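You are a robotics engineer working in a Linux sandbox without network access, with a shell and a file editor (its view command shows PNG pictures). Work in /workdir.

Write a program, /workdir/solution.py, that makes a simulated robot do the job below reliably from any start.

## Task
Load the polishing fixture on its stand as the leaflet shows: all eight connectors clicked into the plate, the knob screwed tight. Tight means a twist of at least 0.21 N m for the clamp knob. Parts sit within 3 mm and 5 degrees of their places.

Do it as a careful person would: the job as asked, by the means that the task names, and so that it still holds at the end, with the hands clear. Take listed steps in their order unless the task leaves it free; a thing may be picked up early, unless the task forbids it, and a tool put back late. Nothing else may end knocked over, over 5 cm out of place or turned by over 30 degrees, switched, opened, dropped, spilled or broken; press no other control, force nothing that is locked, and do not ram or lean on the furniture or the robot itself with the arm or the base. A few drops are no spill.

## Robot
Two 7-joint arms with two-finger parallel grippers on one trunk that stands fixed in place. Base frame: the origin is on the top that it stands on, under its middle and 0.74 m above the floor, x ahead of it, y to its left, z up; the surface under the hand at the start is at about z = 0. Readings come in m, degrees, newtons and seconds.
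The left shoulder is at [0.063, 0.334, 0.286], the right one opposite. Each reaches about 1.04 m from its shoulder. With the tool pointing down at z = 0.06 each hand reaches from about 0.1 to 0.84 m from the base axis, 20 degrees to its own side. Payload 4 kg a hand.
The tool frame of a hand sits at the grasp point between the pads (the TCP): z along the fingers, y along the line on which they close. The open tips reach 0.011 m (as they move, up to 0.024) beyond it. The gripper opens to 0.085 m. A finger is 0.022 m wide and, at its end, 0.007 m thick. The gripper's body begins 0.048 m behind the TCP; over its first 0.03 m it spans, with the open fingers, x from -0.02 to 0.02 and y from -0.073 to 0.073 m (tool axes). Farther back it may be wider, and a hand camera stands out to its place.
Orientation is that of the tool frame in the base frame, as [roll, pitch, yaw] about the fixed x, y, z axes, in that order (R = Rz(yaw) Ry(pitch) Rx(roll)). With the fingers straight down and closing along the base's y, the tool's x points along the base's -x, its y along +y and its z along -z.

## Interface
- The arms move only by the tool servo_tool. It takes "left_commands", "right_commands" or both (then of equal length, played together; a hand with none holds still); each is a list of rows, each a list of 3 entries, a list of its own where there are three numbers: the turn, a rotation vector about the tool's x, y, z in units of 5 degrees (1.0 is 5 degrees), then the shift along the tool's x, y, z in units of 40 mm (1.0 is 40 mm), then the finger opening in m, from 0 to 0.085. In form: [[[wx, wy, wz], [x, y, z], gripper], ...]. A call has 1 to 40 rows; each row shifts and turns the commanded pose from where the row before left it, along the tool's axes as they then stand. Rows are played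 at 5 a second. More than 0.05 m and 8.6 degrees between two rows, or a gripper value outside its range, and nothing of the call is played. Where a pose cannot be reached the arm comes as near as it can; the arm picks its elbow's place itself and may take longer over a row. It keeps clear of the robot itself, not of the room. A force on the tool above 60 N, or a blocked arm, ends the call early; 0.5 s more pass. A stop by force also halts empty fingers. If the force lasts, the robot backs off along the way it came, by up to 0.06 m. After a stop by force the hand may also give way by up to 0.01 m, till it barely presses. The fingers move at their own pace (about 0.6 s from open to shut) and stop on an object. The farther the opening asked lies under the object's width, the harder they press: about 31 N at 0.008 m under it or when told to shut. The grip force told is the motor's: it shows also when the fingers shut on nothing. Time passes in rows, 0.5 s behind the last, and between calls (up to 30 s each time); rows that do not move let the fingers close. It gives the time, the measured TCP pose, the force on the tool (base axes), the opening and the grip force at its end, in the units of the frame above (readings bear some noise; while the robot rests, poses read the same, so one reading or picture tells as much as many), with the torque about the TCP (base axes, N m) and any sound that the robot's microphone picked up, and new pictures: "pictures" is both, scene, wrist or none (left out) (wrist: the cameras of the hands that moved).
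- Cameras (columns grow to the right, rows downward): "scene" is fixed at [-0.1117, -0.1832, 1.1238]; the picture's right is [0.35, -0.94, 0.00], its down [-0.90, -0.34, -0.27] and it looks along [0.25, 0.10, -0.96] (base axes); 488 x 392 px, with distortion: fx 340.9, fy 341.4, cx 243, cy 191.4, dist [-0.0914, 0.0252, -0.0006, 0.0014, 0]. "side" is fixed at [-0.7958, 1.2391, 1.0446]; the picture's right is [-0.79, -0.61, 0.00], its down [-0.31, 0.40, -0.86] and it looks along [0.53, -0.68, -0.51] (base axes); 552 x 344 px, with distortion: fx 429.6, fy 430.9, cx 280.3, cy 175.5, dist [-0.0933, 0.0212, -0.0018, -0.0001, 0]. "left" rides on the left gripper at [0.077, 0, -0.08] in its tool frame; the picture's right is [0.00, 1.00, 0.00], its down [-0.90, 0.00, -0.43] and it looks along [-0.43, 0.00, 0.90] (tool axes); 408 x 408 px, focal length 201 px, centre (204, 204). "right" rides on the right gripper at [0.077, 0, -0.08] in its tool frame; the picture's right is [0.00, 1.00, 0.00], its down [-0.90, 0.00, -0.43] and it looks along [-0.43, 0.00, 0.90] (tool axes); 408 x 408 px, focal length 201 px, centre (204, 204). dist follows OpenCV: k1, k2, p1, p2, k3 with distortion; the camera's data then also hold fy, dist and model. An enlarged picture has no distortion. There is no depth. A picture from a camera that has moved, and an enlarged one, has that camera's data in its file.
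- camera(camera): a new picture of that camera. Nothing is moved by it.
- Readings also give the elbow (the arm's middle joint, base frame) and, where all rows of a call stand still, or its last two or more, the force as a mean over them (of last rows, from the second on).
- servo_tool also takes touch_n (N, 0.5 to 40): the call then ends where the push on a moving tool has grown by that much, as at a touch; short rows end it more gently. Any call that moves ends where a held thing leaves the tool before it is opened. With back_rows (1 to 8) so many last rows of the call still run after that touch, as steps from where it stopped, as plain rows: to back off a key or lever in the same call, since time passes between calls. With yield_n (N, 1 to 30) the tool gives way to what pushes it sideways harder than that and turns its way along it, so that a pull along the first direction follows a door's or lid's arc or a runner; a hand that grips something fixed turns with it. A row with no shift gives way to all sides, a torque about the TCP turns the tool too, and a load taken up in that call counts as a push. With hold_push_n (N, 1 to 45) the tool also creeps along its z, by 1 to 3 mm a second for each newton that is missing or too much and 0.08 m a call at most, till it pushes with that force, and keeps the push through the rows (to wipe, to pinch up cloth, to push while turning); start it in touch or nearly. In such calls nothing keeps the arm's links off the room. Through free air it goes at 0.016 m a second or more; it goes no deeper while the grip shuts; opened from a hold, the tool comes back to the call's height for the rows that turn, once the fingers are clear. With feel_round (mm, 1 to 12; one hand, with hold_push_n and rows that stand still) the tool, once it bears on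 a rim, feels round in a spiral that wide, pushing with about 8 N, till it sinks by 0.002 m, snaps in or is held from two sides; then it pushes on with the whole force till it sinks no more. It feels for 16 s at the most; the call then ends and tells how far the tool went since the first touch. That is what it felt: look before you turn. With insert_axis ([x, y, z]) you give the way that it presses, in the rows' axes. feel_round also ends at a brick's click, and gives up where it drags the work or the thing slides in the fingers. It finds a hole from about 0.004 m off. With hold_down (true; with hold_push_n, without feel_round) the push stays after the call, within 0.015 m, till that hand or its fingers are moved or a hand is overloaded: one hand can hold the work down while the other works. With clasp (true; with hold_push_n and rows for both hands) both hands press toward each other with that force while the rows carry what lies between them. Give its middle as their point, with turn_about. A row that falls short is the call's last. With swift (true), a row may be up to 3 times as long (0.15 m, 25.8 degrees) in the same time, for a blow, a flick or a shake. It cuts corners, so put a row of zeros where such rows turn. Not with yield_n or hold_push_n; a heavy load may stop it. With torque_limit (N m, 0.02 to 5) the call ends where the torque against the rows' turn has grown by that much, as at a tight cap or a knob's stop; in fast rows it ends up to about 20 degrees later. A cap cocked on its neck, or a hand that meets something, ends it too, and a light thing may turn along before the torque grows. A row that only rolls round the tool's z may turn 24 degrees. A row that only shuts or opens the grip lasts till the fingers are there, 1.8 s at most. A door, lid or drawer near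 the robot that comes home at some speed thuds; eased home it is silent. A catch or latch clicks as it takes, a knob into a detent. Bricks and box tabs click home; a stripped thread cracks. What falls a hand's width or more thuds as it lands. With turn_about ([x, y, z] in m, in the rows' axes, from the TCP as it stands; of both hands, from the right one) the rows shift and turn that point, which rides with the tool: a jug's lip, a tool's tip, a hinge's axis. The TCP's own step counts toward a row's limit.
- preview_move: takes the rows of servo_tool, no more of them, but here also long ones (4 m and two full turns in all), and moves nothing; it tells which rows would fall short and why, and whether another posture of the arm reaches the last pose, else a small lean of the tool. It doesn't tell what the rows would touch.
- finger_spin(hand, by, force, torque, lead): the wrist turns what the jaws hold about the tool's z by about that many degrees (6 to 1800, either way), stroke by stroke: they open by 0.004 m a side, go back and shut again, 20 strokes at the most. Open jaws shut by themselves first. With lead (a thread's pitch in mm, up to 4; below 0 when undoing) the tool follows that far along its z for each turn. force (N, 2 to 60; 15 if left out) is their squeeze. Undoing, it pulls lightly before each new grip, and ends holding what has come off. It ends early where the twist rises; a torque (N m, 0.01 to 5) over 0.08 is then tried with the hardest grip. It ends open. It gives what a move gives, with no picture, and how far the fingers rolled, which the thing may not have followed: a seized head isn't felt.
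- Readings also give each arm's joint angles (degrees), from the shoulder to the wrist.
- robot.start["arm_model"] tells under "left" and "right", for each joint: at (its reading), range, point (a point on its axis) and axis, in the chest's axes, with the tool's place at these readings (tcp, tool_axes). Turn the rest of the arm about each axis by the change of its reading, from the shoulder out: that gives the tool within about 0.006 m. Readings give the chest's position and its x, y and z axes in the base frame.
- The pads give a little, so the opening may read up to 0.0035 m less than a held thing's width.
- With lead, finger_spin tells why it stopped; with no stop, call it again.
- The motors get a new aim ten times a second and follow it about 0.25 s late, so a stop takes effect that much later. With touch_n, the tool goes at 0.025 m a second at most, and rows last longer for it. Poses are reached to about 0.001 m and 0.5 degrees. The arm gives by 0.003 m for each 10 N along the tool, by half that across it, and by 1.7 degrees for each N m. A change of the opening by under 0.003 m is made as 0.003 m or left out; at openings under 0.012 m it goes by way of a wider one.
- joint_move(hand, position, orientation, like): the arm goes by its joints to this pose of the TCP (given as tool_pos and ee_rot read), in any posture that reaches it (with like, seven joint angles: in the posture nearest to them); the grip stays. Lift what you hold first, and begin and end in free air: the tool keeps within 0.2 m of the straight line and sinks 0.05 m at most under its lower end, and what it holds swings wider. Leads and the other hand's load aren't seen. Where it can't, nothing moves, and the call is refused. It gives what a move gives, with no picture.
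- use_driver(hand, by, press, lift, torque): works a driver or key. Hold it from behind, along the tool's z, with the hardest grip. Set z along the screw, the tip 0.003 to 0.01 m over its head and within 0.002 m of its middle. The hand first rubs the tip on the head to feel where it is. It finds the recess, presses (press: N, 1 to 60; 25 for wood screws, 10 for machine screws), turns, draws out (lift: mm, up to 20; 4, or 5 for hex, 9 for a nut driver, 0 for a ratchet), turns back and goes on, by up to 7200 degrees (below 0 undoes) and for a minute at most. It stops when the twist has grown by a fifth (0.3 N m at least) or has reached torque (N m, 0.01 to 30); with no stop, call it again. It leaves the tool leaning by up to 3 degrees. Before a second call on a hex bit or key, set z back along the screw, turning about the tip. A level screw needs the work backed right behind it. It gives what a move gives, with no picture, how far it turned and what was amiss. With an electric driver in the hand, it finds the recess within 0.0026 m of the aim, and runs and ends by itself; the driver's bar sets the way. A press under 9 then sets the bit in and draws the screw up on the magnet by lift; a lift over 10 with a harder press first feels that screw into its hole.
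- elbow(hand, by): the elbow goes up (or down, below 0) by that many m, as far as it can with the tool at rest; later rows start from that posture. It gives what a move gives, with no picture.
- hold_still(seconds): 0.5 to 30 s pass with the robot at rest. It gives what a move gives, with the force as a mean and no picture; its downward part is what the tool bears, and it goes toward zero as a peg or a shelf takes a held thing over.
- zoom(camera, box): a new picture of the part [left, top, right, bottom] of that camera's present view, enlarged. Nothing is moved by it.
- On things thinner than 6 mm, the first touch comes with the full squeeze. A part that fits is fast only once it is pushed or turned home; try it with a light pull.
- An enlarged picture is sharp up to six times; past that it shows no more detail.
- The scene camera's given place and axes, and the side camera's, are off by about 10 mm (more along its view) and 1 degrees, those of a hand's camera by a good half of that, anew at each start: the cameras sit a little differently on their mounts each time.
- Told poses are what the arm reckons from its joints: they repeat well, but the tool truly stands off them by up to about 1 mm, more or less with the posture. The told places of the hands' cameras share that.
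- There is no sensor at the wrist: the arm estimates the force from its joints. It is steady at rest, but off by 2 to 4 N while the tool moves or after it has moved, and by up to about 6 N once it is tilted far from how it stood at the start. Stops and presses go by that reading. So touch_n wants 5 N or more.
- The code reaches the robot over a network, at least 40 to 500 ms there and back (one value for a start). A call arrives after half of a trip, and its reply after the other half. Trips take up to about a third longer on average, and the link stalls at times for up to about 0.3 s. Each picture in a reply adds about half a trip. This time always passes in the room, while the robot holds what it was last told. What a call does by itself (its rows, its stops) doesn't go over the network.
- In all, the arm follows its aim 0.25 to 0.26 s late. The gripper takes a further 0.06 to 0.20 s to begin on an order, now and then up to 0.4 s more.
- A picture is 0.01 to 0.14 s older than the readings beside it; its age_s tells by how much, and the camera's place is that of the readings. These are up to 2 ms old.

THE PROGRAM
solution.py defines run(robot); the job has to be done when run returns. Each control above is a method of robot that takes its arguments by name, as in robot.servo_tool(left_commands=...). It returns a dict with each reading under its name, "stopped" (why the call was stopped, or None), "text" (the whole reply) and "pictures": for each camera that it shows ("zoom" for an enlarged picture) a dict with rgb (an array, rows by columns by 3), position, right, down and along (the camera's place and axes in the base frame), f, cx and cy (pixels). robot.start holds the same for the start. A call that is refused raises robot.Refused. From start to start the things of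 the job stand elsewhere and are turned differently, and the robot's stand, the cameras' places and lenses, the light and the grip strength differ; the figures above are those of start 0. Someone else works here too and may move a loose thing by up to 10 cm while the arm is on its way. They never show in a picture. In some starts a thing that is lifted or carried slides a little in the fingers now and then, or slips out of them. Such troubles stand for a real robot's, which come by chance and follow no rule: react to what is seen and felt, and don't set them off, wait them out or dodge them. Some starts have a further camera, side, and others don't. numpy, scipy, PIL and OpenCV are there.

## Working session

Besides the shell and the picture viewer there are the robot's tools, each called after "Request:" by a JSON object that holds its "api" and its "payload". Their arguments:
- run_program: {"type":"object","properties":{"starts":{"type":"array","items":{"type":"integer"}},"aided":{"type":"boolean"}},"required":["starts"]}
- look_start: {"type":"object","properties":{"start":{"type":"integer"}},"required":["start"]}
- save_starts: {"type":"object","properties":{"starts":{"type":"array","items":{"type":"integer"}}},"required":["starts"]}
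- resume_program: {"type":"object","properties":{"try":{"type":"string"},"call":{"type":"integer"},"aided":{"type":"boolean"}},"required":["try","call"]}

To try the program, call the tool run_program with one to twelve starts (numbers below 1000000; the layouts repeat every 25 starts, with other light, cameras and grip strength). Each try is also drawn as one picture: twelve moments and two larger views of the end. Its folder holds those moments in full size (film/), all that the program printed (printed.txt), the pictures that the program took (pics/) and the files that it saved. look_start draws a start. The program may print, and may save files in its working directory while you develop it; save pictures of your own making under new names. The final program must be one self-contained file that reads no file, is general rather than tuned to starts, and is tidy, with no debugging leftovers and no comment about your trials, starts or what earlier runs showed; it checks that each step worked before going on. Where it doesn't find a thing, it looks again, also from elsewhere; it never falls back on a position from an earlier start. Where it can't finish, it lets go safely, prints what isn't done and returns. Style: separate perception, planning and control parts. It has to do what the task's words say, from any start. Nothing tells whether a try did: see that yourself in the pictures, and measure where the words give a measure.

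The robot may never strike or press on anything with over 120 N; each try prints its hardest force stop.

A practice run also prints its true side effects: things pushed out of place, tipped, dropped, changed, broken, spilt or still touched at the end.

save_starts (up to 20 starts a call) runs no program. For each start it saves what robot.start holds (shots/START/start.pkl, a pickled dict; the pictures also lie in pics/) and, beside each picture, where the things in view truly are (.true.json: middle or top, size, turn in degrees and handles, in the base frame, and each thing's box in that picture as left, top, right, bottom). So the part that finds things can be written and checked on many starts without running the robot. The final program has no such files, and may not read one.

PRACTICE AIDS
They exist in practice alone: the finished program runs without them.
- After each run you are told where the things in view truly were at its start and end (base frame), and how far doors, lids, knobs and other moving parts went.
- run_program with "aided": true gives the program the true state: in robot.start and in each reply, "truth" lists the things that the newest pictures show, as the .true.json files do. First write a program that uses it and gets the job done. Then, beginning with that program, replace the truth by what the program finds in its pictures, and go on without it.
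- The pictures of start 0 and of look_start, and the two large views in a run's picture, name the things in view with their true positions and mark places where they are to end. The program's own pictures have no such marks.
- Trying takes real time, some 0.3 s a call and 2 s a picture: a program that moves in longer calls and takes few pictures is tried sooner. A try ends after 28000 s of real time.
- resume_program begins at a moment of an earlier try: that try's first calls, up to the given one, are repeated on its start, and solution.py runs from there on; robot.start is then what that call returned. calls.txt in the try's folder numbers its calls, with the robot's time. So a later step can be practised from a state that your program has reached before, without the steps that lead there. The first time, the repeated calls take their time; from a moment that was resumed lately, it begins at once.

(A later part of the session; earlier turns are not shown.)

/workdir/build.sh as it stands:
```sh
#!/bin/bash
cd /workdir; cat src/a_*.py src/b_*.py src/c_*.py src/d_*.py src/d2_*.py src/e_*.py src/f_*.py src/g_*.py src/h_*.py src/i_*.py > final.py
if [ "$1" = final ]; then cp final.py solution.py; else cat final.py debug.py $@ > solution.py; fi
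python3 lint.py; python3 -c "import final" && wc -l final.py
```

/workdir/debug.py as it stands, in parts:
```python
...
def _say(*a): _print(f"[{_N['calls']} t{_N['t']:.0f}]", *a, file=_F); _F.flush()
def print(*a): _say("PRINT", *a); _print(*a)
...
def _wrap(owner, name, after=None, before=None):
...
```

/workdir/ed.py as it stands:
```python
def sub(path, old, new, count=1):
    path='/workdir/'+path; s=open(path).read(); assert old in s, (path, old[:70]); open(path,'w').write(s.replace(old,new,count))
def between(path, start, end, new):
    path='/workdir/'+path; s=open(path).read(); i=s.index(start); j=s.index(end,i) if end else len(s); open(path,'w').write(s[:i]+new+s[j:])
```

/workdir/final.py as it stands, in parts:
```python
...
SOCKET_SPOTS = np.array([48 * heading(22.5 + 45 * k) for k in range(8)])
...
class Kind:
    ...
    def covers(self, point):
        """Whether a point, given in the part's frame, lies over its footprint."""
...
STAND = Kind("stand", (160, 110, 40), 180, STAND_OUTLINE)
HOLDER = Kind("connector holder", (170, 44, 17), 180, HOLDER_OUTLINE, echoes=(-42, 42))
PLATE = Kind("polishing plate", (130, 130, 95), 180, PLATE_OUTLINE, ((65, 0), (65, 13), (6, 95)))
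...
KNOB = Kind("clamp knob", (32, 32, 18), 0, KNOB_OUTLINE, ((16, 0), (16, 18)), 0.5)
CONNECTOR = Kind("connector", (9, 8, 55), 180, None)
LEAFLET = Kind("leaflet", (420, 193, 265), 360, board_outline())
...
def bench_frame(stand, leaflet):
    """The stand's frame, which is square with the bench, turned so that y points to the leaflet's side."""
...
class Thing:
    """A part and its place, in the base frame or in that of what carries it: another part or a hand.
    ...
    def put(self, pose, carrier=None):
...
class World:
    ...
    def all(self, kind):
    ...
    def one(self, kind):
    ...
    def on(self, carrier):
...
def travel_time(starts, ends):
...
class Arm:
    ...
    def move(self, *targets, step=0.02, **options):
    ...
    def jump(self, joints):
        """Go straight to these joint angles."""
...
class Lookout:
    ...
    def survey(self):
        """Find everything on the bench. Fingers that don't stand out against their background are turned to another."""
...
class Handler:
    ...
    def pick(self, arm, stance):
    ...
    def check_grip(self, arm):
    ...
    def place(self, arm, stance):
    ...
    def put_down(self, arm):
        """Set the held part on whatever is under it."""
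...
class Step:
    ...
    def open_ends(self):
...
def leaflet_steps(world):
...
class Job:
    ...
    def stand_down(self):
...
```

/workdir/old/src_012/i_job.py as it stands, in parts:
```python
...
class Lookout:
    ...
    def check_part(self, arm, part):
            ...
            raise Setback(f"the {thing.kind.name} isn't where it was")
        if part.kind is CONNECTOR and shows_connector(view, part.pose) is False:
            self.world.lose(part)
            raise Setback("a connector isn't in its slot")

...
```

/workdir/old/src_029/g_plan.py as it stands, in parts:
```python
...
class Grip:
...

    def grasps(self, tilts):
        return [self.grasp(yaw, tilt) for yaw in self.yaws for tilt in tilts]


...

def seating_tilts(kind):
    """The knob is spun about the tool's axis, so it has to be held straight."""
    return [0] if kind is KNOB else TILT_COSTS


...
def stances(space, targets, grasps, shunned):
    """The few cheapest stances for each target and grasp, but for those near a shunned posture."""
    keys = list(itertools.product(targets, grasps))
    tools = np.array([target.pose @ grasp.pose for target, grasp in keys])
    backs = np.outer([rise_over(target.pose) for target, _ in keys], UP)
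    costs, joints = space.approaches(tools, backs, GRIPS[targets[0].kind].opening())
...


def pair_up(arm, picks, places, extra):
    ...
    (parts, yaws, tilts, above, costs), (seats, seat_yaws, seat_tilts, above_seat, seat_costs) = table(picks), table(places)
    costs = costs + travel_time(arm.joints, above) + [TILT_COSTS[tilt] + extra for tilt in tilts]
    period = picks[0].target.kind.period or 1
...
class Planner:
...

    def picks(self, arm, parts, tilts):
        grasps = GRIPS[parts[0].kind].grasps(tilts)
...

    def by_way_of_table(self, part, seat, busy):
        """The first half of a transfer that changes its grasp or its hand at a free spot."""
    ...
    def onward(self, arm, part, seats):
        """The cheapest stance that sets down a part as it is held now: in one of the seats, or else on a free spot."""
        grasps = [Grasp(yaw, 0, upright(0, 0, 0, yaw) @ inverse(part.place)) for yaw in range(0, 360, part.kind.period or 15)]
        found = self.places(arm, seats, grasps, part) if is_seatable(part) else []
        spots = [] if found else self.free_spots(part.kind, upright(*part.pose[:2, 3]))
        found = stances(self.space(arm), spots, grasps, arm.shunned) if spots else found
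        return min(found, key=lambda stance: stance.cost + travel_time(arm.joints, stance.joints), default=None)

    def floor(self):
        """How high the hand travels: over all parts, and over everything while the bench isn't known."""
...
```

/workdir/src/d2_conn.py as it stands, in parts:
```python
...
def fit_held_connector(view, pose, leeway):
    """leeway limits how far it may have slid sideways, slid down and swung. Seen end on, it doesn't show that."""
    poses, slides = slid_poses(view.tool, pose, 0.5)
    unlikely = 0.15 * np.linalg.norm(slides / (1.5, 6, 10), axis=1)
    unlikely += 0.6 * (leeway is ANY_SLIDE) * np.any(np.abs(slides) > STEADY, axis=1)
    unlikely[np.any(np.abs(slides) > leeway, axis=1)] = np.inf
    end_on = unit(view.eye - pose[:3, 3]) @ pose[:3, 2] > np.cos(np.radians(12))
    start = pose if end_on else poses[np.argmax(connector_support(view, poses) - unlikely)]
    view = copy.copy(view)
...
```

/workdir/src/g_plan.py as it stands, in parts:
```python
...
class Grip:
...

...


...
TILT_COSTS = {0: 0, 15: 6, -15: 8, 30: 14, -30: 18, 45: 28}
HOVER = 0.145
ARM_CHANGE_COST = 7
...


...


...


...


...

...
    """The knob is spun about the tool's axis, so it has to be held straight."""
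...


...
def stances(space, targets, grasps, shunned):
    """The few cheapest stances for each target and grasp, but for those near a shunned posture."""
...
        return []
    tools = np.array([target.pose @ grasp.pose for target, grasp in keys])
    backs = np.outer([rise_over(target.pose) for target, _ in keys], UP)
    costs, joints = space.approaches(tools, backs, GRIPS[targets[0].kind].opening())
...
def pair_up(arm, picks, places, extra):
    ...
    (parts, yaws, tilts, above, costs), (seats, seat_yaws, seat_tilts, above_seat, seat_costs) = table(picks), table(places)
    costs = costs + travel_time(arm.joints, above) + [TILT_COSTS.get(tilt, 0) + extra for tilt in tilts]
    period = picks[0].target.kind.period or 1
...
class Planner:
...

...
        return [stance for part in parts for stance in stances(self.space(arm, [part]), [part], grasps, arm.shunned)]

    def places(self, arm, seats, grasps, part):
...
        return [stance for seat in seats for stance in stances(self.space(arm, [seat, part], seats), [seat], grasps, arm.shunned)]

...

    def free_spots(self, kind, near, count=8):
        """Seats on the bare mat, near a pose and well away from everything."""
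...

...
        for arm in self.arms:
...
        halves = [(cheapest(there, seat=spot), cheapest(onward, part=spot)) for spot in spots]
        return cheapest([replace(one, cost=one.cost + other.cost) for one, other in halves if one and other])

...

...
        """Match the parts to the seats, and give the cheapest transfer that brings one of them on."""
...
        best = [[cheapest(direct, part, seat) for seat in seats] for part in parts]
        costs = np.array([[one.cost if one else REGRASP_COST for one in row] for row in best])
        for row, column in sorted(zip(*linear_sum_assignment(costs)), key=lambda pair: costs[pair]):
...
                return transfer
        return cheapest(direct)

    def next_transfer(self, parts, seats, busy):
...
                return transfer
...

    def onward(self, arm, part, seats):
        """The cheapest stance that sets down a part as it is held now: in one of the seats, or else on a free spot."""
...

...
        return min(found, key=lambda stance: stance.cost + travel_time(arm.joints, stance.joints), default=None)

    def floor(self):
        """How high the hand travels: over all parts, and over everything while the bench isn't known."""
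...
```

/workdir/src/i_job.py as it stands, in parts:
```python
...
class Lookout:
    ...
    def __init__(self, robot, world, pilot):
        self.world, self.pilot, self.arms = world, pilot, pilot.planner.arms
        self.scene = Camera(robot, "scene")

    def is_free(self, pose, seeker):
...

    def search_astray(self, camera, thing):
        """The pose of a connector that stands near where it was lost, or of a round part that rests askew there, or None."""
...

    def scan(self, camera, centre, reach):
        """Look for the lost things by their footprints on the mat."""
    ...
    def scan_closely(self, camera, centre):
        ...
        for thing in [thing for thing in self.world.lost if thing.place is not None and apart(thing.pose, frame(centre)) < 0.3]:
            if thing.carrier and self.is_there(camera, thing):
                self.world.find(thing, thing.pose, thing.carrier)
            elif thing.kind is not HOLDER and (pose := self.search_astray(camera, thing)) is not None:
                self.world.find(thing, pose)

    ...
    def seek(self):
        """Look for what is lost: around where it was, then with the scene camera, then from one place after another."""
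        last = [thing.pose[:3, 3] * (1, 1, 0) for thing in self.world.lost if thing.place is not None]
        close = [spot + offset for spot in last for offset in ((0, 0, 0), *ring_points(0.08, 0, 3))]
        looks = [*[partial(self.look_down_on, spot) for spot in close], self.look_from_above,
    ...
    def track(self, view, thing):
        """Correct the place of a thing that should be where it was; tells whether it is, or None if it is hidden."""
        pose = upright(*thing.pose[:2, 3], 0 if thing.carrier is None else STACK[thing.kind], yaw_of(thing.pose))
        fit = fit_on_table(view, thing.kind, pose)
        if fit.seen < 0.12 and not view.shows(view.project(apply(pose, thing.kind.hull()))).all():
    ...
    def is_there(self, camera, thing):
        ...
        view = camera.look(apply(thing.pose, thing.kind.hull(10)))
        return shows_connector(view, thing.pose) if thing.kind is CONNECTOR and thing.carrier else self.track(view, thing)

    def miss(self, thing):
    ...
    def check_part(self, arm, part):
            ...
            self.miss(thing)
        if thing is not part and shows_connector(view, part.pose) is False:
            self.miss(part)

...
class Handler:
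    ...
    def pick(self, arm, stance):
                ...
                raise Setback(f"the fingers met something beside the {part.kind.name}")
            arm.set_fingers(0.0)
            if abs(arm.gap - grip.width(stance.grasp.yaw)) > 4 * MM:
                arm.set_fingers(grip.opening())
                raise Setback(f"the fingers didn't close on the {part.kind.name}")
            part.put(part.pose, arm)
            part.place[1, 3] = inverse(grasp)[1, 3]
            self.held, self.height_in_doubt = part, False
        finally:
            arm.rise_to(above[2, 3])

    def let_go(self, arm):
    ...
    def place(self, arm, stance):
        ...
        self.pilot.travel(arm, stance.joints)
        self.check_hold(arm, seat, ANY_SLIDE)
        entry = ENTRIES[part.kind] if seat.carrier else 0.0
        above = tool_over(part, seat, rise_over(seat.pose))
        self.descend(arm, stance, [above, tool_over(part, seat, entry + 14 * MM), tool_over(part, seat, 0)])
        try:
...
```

```bash
cd /workdir && grep -n "def bluest_spot\|def fit_silhouette\|guess_connector" src/*.py
cat > t.py <<'EOF'
from ed import *
# ---- planner
sub("src/g_plan.py", '''HOVER = 0.145
ARM_CHANGE_COST = 7

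''', '''HOVER = 0.145
ARM_CHANGE_COST = 7
LYING = frame((27 * MM, 0, 4 * MM), turning((0, -90, 0)))


def is_fallen(part):
    return part.kind is CONNECTOR and part.carrier is None and lean_of(part.pose) > 20


def fallen_grasp(yaw, tilt, along):
    """A grasp on a lying connector: the fingers end level with its axis, and begin this many mm from its foot."""
    turn = pointing_down(180 * (tilt > 0), tilt)
    tips = np.array([1 + 11 * abs(turn[0, 0]), 0, along + 11 * abs(turn[2, 0])]) * MM
    return Grasp(0, tilt, upright(0, 0, 0, yaw) @ frame(tips - turn[:, 2] * finger_reach(8 * MM), turn))


RIGHTING = {-35: 3, 52: 3, 62: 3}
SHIFTING = {-55: 3, -75: 3, -90: 3, 90: 3, -120: 3, 120: 3, -105: 12, 75: 12, -70: 22, -95: 22, 100: 22, -125: 22, -85: -10, 95: -10}
FALLEN_GRASPS = [fallen_grasp(yaw, *way) for yaw in range(0, 360, 90) for way in {**RIGHTING, **SHIFTING}.items()]

''')
sub("src/g_plan.py", '''    keys = list(itertools.product(targets, grasps))
    tools = np.array([target.pose @ grasp.pose for target, grasp in keys])
''', '''    keys = [(target, grasp) for target in targets for grasp in grasps if target.pose[2] @ grasp.pose[:, 2] < -0.4]
    if not keys:
        return []
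    tools = np.array([target.pose @ grasp.pose for target, grasp in keys])
''')
sub("src/g_plan.py", "[TILT_COSTS[tilt] + extra for tilt in tilts]", "[TILT_COSTS.get(tilt, 0) + extra for tilt in tilts]")
between("src/g_plan.py", "    def picks(self, arm, parts, tilts):", "    def free_spots(", '''    def picks(self, arm, parts, grasps):
        return [stance for part in parts for stance in stances(self.space(arm, [part]), [part], grasps, arm.shunned)]

    def places(self, arm, seats, grasps, part):
        """Each seat in the fixture is taken to be the last of them that is filled."""
        if not any(seat.carrier for seat in seats):
            return stances(self.space(arm, [part]), seats, grasps, arm.shunned)
        return [stance for seat in seats for stance in stances(self.space(arm, [seat, part], seats), [seat], grasps, arm.shunned)]

    def transfers(self, parts, seats, grasps, busy):
        return [transfer for arm in self.arms for transfer in pair_up(
            arm, self.picks(arm, parts, grasps), self.places(arm, seats, grasps, parts[0]), ARM_CHANGE_COST * (arm is not busy))]

''')
between("src/g_plan.py", "    def by_way_of_table(", "    def floor(self):", '''    def by_way_of(self, spots, part, seats, grasps, busy):
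        """The first half of a transfer that changes its grasp or its hand at one of the free spots."""
        there, onward = [], []
        seating = [grasp for grasp in grasps if can_seat(part.kind, grasp)]
        for arm in self.arms:
            at_spots = self.places(arm, spots, grasps, part)
            there += pair_up(arm, self.picks(arm, [part], grasps), at_spots, ARM_CHANGE_COST * (arm is not busy))
            onward += pair_up(arm, at_spots, self.places(arm, seats, seating, part), 0)
        halves = [(cheapest(there, seat=spot), cheapest(onward, part=spot)) for spot in spots]
        return cheapest([replace(one, cost=one.cost + other.cost) for one, other in halves if one and other])

    def righting(self, part, busy):
        """The transfer that stands a fallen connector on a free spot, or else lays it down where that can be done."""
        standing = self.free_spots(CONNECTOR, upright(*part.pose[:2, 3]))
        lying = [Thing(CONNECTOR, spot.pose @ upright(0, 0, 0, yaw) @ LYING) for spot in standing for yaw in (0, 180)]
        return cheapest(self.transfers([part], standing, FALLEN_GRASPS, busy)) or self.by_way_of(lying, part, standing, FALLEN_GRASPS, busy)

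    def matching(self, parts, seats, busy):
        """Match the parts to the seats, and give the cheapest transfer that brings one of them on."""
        kind = parts[0].kind
        grasps = GRIPS[kind].grasps()
        direct = self.transfers(parts, seats, [grasp for grasp in grasps if can_seat(kind, grasp)], busy)
        best = [[cheapest(direct, part, seat) for seat in seats] for part in parts]
        costs = np.array([[one.cost if one else REGRASP_COST for one in row] for row in best])
        for row, column in sorted(zip(*linear_sum_assignment(costs)), key=lambda pair: costs[pair]):
            part, seat = parts[row], seats[column]
            if transfer := best[row][column] or self.by_way_of(self.free_spots(kind, seat.pose), part, [seat], grasps, busy):
                return transfer
        return cheapest(direct)

    def next_transfer(self, parts, seats, busy):
        """A fallen connector is stood up first; if it is hemmed in, the others make room for it."""
        for part in filter(is_fallen, parts):
            if transfer := self.righting(part, busy):
                return transfer
        standing = [part for part in parts if not is_fallen(part)]
        return self.matching(standing, seats, busy) if standing else None

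    def onward(self, arm, part, seats):
        """The cheapest stance that sets down a part as it is held now: in one of the seats, or else on a free spot."""
        grasps = [Grasp(yaw, 0, upright(0, 0, 0, yaw) @ inverse(part.place)) for yaw in range(0, 360, part.kind.period or 15)]
        found = self.places(arm, seats, grasps, part) if is_seatable(part) else []
        spots = [] if found else self.free_spots(part.kind, upright(*part.pose[:2, 3]))
        found = found or self.places(arm, spots, grasps, part)
        if not found and part.kind is CONNECTOR:
            found = self.places(arm, lying_on(spots), [replace(grasps[0], pose=upright(0, 0, 0, yaw) @ grasps[0].pose) for yaw in range(0, 360, 90)], part)
        return min(found, key=lambda stance: stance.cost + travel_time(arm.joints, stance.joints), default=None)

''')
sub("src/g_plan.py", '''        lying = [Thing(CONNECTOR, spot.pose @ upright(0, 0, 0, yaw) @ LYING) for spot in standing for yaw in (0, 180)]
        return cheapest(self.transfers([part], standing, FALLEN_GRASPS, busy)) or self.by_way_of(lying, part, standing, FALLEN_GRASPS, busy)
''', '''        at_once = cheapest(self.transfers([part], standing, FALLEN_GRASPS, busy))
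        return at_once or self.by_way_of(lying_on(standing), part, standing, FALLEN_GRASPS, busy)
''')
sub("src/g_plan.py", '''def fallen_grasp(''', '''def lying_on(spots):
    """Seats in which a connector lies on these spots, pointing either way."""
    return [Thing(CONNECTOR, spot.pose @ upright(0, 0, 0, yaw) @ LYING) for spot in spots for yaw in (0, 180)]


def fallen_grasp(''')
sub("src/g_plan.py", '''        grasps = [Grasp(yaw, 0, upright(0, 0, 0, yaw) @ inverse(part.place)) for yaw in range(0, 360, part.kind.period or 15)]
        found = self.places(arm, seats, grasps, part) if is_seatable(part) else []
        spots = [] if found else self.free_spots(part.kind, upright(*part.pose[:2, 3]))
        found = found or self.places(arm, spots, grasps, part)
        if not found and part.kind is CONNECTOR:
            found = self.places(arm, lying_on(spots), [replace(grasps[0], pose=upright(0, 0, 0, yaw) @ grasps[0].pose) for yaw in range(0, 360, 90)], part)
''', '''        def at(targets, period):
            grasps = [Grasp(yaw, 0, upright(0, 0, 0, yaw) @ inverse(part.place)) for yaw in range(0, 360, period or 15)]
            return self.places(arm, targets, grasps, part)

        found = at(seats, part.kind.period) if is_seatable(part) else []
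        if not found:
            spots = self.free_spots(part.kind, upright(*part.pose[:2, 3]))
            found = at(spots, part.kind.period) or at(lying_on(spots) if part.kind is CONNECTOR else [], 90)
''')
sub("src/g_plan.py", '''    def grasps(self, tilts):
        return [self.grasp(yaw, tilt) for yaw in self.yaws for tilt in tilts]
''', '''    def grasps(self):
        return [self.grasp(yaw, tilt) for yaw in self.yaws for tilt in TILT_COSTS]
''')
sub("src/g_plan.py", '''def seating_tilts(kind):
    """The knob is spun about the tool's axis, so it has to be held straight."""
    return [0] if kind is KNOB else TILT_COSTS
''', '''def can_seat(kind, grasp):
    """The knob is spun about the tool's axis, so it has to be held straight."""
    return kind is not KNOB or grasp.tilt == 0
''')
EOF
python3 t.py; cat > p4.py <<'EOF'
from p2 import *
import collections
rng=np.random.default_rng(1)
tot=collections.Counter()
for s in eval(sys.argv[1]):
    st,W,K=build(s); arms=[A(sd,K[sd],REST) for sd in K]; P=Planner(W,arms); S,PL=W.one(STAND),W.one(PLATE)
    for a in arms: a.gap=.017
    PL.put(S.pose@upright(0,0,.03),S)
    B=inverse(bench_frame(S.pose,W.one(LEAFLET).pose)); far=lambda t:-(B@t.pose)[1,3]
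    socks=sorted([Thing(CONNECTOR,frame((sp+3*UP)*MM),PL) for sp in SOCKET_SPOTS],key=far)
    cons=[c for H in sorted(W.all(HOLDER),key=far) for c in W.on(H)]
    out=''; T=[]
    for c,so in zip(cons,socks):
        a,b=c.pose[:2,3].copy(),so.pose[:2,3]
        for rep in range(1):
            for _ in range(200):
                p=a+rng.random()*(b-a)+rng.normal(0,.04,2); pose=upright(*p,0,rng.random()*360)@LYING
                pts=apply(pose,[(0,y*MM,z*MM) for z in (0,14,28,42,55) for y in(-4.5,4.5)])
                if not any(t.kind.covers(apply(inverse(t.pose),q)) for t in W.things if t.kind is not CONNECTOR for q in pts) and np.hypot(*p)>.1 and min(np.hypot(p[0]-.063,p[1]+y) for y in(.334,-.334))>.1: break
            c.put(pose); t0=time.time(); t=P.righting(c,None); T.append(time.time()-t0)
            k='X' if not t else 'R' if lean_of(t.place.target.pose)<10 else 'm'
            if k=='X':
                if any(P.picks(arm,[c],FALLEN_GRASPS) for arm in arms): k='x'
            if k=='m':
                c.put(t.place.target.pose); t2=P.righting(c,None)
                if not t2 or lean_of(t2.place.target.pose)>10: k='?'
            tot[k]+=1; out+=k
            if t: tot[t.pick.grasp.tilt]+=1
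        c.put(so.pose,PL)
    print(s,out,round(max(T),1),flush=True)
print(tot)
EOF
(python3 p4.py "range(10)" > v/p4a.txt 2>&1 &) ; timeout 560 python3 p4.py "range(10,20)"; cat v/p4a.txt
```

```text
src/d2_conn.py:34:def bluest_spot(view, near, reach):
src/d2_conn.py:43:def fit_silhouette(views, near):
src/i_job.py:42:            guess = guess_connector(view, near, STRAY)
10 mmRRmmmm 9.6
11 mRXRRmRR 7.8
12 RRmmRmmR 7.6
13 mRXRmmXR 8.8
14 mmRmmmXm 7.6
15 mmRXmRmm 8.1
16 mmXRmRmR 10.1
17 XRRmmRXR 9.4
18 mRmRmRmX 10.4
19 mXXXRRmR 9.0
Counter({'m': 38, 'R': 30, 62: 18, 'X': 12, 95: 6, -35: 6, -120: 6, 52: 6, 90: 5, -105: 4, -85: 3, -70: 3, 120: 3, -75: 2, -55: 2, -125: 2, -90: 1, -95: 1})
0 mmmmmRRR 10.0
1 mmRmRRmR 8.9
2 mmRRmXXm 7.0
3 mmmRmRRm 7.7
4 mXmRmmmm 8.9
5 RmRXmmmX 6.8
6 RmRRRXmR 8.8
7 mXRRmXRm 9.3
8 mmXmmRRR 9.1
```

```bash
cd /workdir && cat > t.py <<'EOF'
from ed import *
between("src/i_job.py", "    def search_astray(self, camera, thing):", "    def scan(self, camera, centre, reach):", '''    def search_askew(self, camera, thing):
        """The pose of a round part that rests on something near where it was lost, or None."""
        kind, near = thing.kind, upright(*thing.pose[:2, 3], 0, yaw_of(thing.pose))
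        view = camera.look(apply(near, ring_points(STRAY + kind.radius, 0.02)))
        guess = fit_askew(view, kind, shifted(near, STACK[kind] * UP), STRAY).pose
        fit = fit_askew(camera.look(apply(guess, kind.hull(15))), kind, guess, 8 * MM)
        return fit.pose if fit.score > SURE_ASKEW and fit.seen > 0.7 else None

    def without_known_blue(self, view):
        for connector in self.world.all(CONNECTOR):
            view.hide(apply(connector.pose, CONNECTOR.hull(3)))
        view.hide(apply(self.world.one(LEAFLET).pose, LEAFLET.outline.points))
        return view

    def search_connector(self, camera, thing):
        """The pose of a connector near where it was lost, or None. It takes this view and one from elsewhere."""
        spot = bluest_spot(self.without_known_blue(camera.look()), thing.pose, 1.5 * STRAY)
        view = self.without_known_blue(camera.look(spot + ring_points(0.06, 0)))
        fits = [fit_silhouette([view, other], spot) for other in self.glimpses[-3:] if np.linalg.norm(view.eye - other.eye) > 0.04]
        self.glimpses.append(view)
        fit = max(fits, key=lambda fit: fit.score, default=None)
        if fit is None or fit.score < SURE_ASKEW:
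            return None
        return fit.pose if lean_of(fit.pose) > FALLEN_LEAN else turned_like(fit.pose, thing.pose, 90)

''')
sub("src/i_job.py", '''        self.scene = Camera(robot, "scene")
''', '''        self.scene, self.glimpses = Camera(robot, "scene"), []
''')
sub("src/i_job.py", '''            if thing.carrier and self.is_there(camera, thing):
                self.world.find(thing, thing.pose, thing.carrier)
            elif thing.kind is not HOLDER and (pose := self.search_astray(camera, thing)) is not None:
''', '''            search = self.search_connector if thing.kind is CONNECTOR else self.search_askew
            if thing.carrier and self.is_there(camera, thing):
                self.world.find(thing, thing.pose, thing.carrier)
            elif thing.kind is not HOLDER and (pose := search(camera, thing)) is not None:
''')
sub("src/i_job.py", '''        last = [thing.pose[:3, 3] * (1, 1, 0) for thing in self.world.lost if thing.place is not None]
''', '''        self.glimpses.clear()
        last = [thing.pose[:3, 3] * (1, 1, 0) for thing in self.world.lost if thing.place is not None]
''')
sub("src/i_job.py", '''        pose = upright(*thing.pose[:2, 3], 0 if thing.carrier is None else STACK[thing.kind], yaw_of(thing.pose))
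''', '''        height = 0 if thing.carrier is None else STACK[thing.kind]
        pose = thing.pose if thing.kind is CONNECTOR else upright(*thing.pose[:2, 3], height, yaw_of(thing.pose))
''')
sub("src/i_job.py", '''        return shows_connector(view, thing.pose) if thing.kind is CONNECTOR and thing.carrier else self.track(view, thing)
''', '''        if thing.kind is not CONNECTOR:
            return self.track(view, thing)
        return (thing.carrier or self.track(view, thing)) and shows_connector(view, thing.pose)
''')
sub("src/i_job.py", '''        if thing is not part and shows_connector(view, part.pose) is False:
''', '''        if part.kind is CONNECTOR and shows_connector(view, part.pose) is False:
''')
sub("src/i_job.py", '''            arm.set_fingers(0.0)
            if abs(arm.gap - grip.width(stance.grasp.yaw)) > 4 * MM:
                arm.set_fingers(grip.opening())
                raise Setback(f"the fingers didn't close on the {part.kind.name}")
            part.put(part.pose, arm)
            part.place[1, 3] = inverse(grasp)[1, 3]
            self.held, self.height_in_doubt = part, False
        finally:
            arm.rise_to(above[2, 3])
''', '''            self.close_on(arm, part, stance.grasp)
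        finally:
            arm.rise_to(above[2, 3])

    def close_on(self, arm, part, grasp):
        """A fallen connector is taken just above what it lies on, and the fingers' gap tells which way round it is."""
        grip, fallen = GRIPS[part.kind], is_fallen(part)
        if fallen:
            arm.sink(7 * MM, TOUCH, 2 * MM)
            arm.rise_to(arm.pose[2, 3] + MM)
        arm.set_fingers(0.0)
        if abs(arm.gap - grip.width(grasp.yaw)) > 4 * MM:
            arm.set_fingers(grip.opening())
            raise Setback(f"the fingers didn't close on the {part.kind.name}")
        part.put(part.pose, arm)
        part.place[1, 3] = inverse(grasp.pose)[1, 3]
        if fallen and (arm.gap > 8.4 * MM) != (abs(part.place[1, 0]) > 0.7):
            part.place = part.place @ upright(0, 0, 0, 90)
        self.held, self.height_in_doubt = part, False
''')
sub("src/i_job.py", '''        self.check_hold(arm, seat, ANY_SLIDE)
        entry =''', '''        self.check_hold(arm, seat, ANY_SLIDE)
        if seat.carrier is None:
            seat.put(turned_like(seat.pose, part.pose, 0))
        entry =''')
sub("src/d2_conn.py", '''    """leeway limits how far it may have slid sideways, slid down and swung. Seen end on, it doesn't show that."""
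''', '''    """leeway limits how far it may have slid sideways, slid down and swung. Seen end on, it doesn't show that.

    One that is held across the fingers isn't measured.
    """
    if view.tool[:3, 2] @ pose[:3, 2] > -0.66:
        return Fit(pose, 0.0, 0.0)
''')
sub("src/g_plan.py", "lean_of(part.pose) > 20", "lean_of(part.pose) > FALLEN_LEAN")
sub("src/g_plan.py", "LYING = frame((27 * MM, 0, 4 * MM), turning((0, -90, 0)))\n", "LYING, FALLEN_LEAN = frame((27 * MM, 0, 4 * MM), turning((0, -90, 0))), 20\n")
EOF
python3 t.py && ./build.sh | tail -8; cat old/exp*.py | head -5; ls old; grep -n "import\|def \|_run" runs/027_start25/solution.py | tail -12; sed -n '/^_run = run/,$p' runs/027_start25/solution.py
```

```text
unused local joined open_ends
unused local guide leaflet_steps
unused local side sockets
unused globals ['RIGHTING', 'SHIFTING', 'fallen_grasp']
unknown attrs {'x': 695}
unused attrs []
long lines [357, 561, 647, 954, 958, 960, 965, 1000, 1369, 1587]
2146 final.py

def _run(robot):
    r = robot.finger_spin(hand="left", by=30, force=15, torque=0.32, lead=1.25)
    _print({k: v for k, v in r.items() if not k.startswith(("left_", "right_", "chest", "pictures", "text"))})
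    _print(repr(r["text"][-500:]))
exp_keys.py
src_012
src_025
src_029
2054:    def g(*a, **k):
2061:def _view(v, cam, pic):
2066:def _fit(tag):
2067:    def after(f, view, kind, pose, *a, **k):
2078:def _save(): pickle.dump(_LOG, open("log.pkl", "wb"))
2082:def _work2(s):
2087:_run = run
2088:def run(robot):
2089:    try: _run(_Robot(robot))
2092:def _truth(robot, name):
2095:def _run(robot):
2098:    def drop(kind, under, offset, height):
_run = run
def run(robot):
    try: _run(_Robot(robot))
    except Exception: print(traceback.format_exc())
    finally: _save(); _print("end", _N)
def _truth(robot, name):
    r = robot.camera(camera="scene")
    _say("TRUTH", [t for t in r.get("truth", []) if name in str(t)][:1])
def _run(robot):
    job=Job(robot); job.lookout.survey(); W=job.world; P=job.planner; H=job.handler
    key=int(round(W.one(PLATE).pose[0,3]*1e3)); rng=np.random.default_rng(key)
    def drop(kind, under, offset, height):
        part=W.one(kind); home=Thing(kind, upright(*part.pose[:2,3],0,yaw_of(part.pose))); U=W.one(under)
        others=[t for t in W.things if t not in (part,U) and t.carrier is None and t.kind is not LEAFLET]
        ob=P.obstacles([part,U]); ob=np.vstack([ob[ob[:,2]<.2]]+[column_balls(a.kinematics) for a in job.arms])
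        spots=[U.pose[:3,3]*(1,1,0)+offset*MM*heading(a) for a in (yaw_of(U.pose)+np.array([90,270]) if under is STAND else range(0,360,20))]
        spot=max(spots,key=lambda p:np.min(np.linalg.norm(ob[:,:2]-p[:2],axis=1)-ob[:,3]))
        _say("DROP",kind.name,"on",under.name,spot/MM)
        seat=Thing(kind, upright(*spot[:2],height*MM))
        t=P.next_transfer([part],[seat],job.pilot.busy)
        if not t or t.place.target is not seat: return _say("no way")
        H.pick(t.arm,t.pick); arm=t.arm; H.check_grip(arm); job.pilot.travel(arm,t.place.joints); H.check_grip(arm)
        arm.move(tool_over(part,seat,0)); arm.set_fingers(GRIPS[kind].opening()); arm.rise_to(.22); arm.set_fingers(0.0)
        try: H.check_grip(arm)
        except Setback: pass
        _truth(robot,kind.name); job.lookout.seek(); _say("FOUND",_d(part.pose))
        job.work_through(Step([part],[home])); _say("BACK")
    combos=[(GUIDE,LARGE_RING,55,50),(PLATE,SMALL_RING,55,40),(GUIDE,STAND,75,70),(PLATE,STAND,80,60),(LARGE_RING,STAND,62,40),(SMALL_RING,LARGE_RING,36,40),(PLATE,GUIDE,100,40),(GUIDE,KNOB,50,50),(KNOB,STAND,52,45),(SMALL_RING,GUIDE,62,45)]
    for k in rng.permutation(len(combos))[:4]:
        try: drop(*combos[k])
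        except (Setback,Failure) as e: print("EXP",combos[k][0].name,e); break
    job.stand_down()
```

```bash
cd /workdir && cp exp.py old/exp_tight.py && cat >> debug.py <<'EOF'
_wrap(globals(), "fit_silhouette", lambda f, vs, near: _say(f"  silh#{vs[0].n},{vs[1].n} mid{apply(f.pose,(0,0,.0275))/MM} lean{lean_of(f.pose):.0f} dir{np.degrees(np.arctan2(f.pose[1,2],f.pose[0,2])):.0f} s{f.score:.2f}/{f.seen:.2f}"))
EOF
cat > exp.py <<'EOF'

MOST_TRIES = 7
def _truth(robot, near):
    r = robot._r.camera(camera="scene")
    c = [t for t in r.get("truth", []) if "connector" in t["name"] and "holder" not in t["name"] and (t["tilt"] > 3 or not (.034 < t["centre"][2] < .038 or .059 < t["centre"][2] < .063))]
    _say("TRUTH", [(t["centre"], t["yaw"], t["tilt"]) for t in c])
def _run(robot):
    job = Job(robot); job.lookout.survey(); W = job.world; P = job.planner; H = job.handler
    rng = np.random.default_rng(int(round(W.one(PLATE).pose[0, 3] * 1e3)) + 7); done = []; place = H.place
    def dropping(arm, stance):
        part = H.held
        if part.kind is CONNECTOR and part not in done:
            done.append(part)
            if rng.random() < .6:
                stops = [arm.joints] + (P.path(arm, stance.joints) or [arm.joints])
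                u = rng.random() * (len(stops) - 1); k = int(u)
                for q in stops[1:k + 1]: arm.jump(q)
                if k + 1 < len(stops): arm.jump(stops[k] + (u - k) * (stops[k + 1] - stops[k]))
                way = unit((stance.target.pose - part.pose)[:3, 3] * (1, 1, 0))
                arm.opening = 0.02
                _say("DROP", part.pose[:3, 3] / MM)
                arm.move(shifted(arm.aim, way * .045), step=.016)
                arm.set_fingers(0.0); _truth(robot, part.pose)
                H.check_grip(arm)
        place(arm, stance)
    H.place = dropping
    for step in leaflet_steps(W)[:3]:
        while True:
            try: job.work_through(step); break
            except Failure as e:
                print("EXP", e); parts, seats = step.open_ends()
                bad = [p for p in parts if p.carrier is None] or parts
                _truth(robot, None); W.lost.clear(); step.parts.remove(bad[0]); step.seats.remove(seats[0])
                if H.held: H.put_down(job.pilot.busy)
    job.stand_down()
EOF
./build.sh exp.py | tail -2
```

```text
long lines [357, 561, 647, 954, 958, 960, 965, 1000, 1369, 1587]
2146 final.py
```

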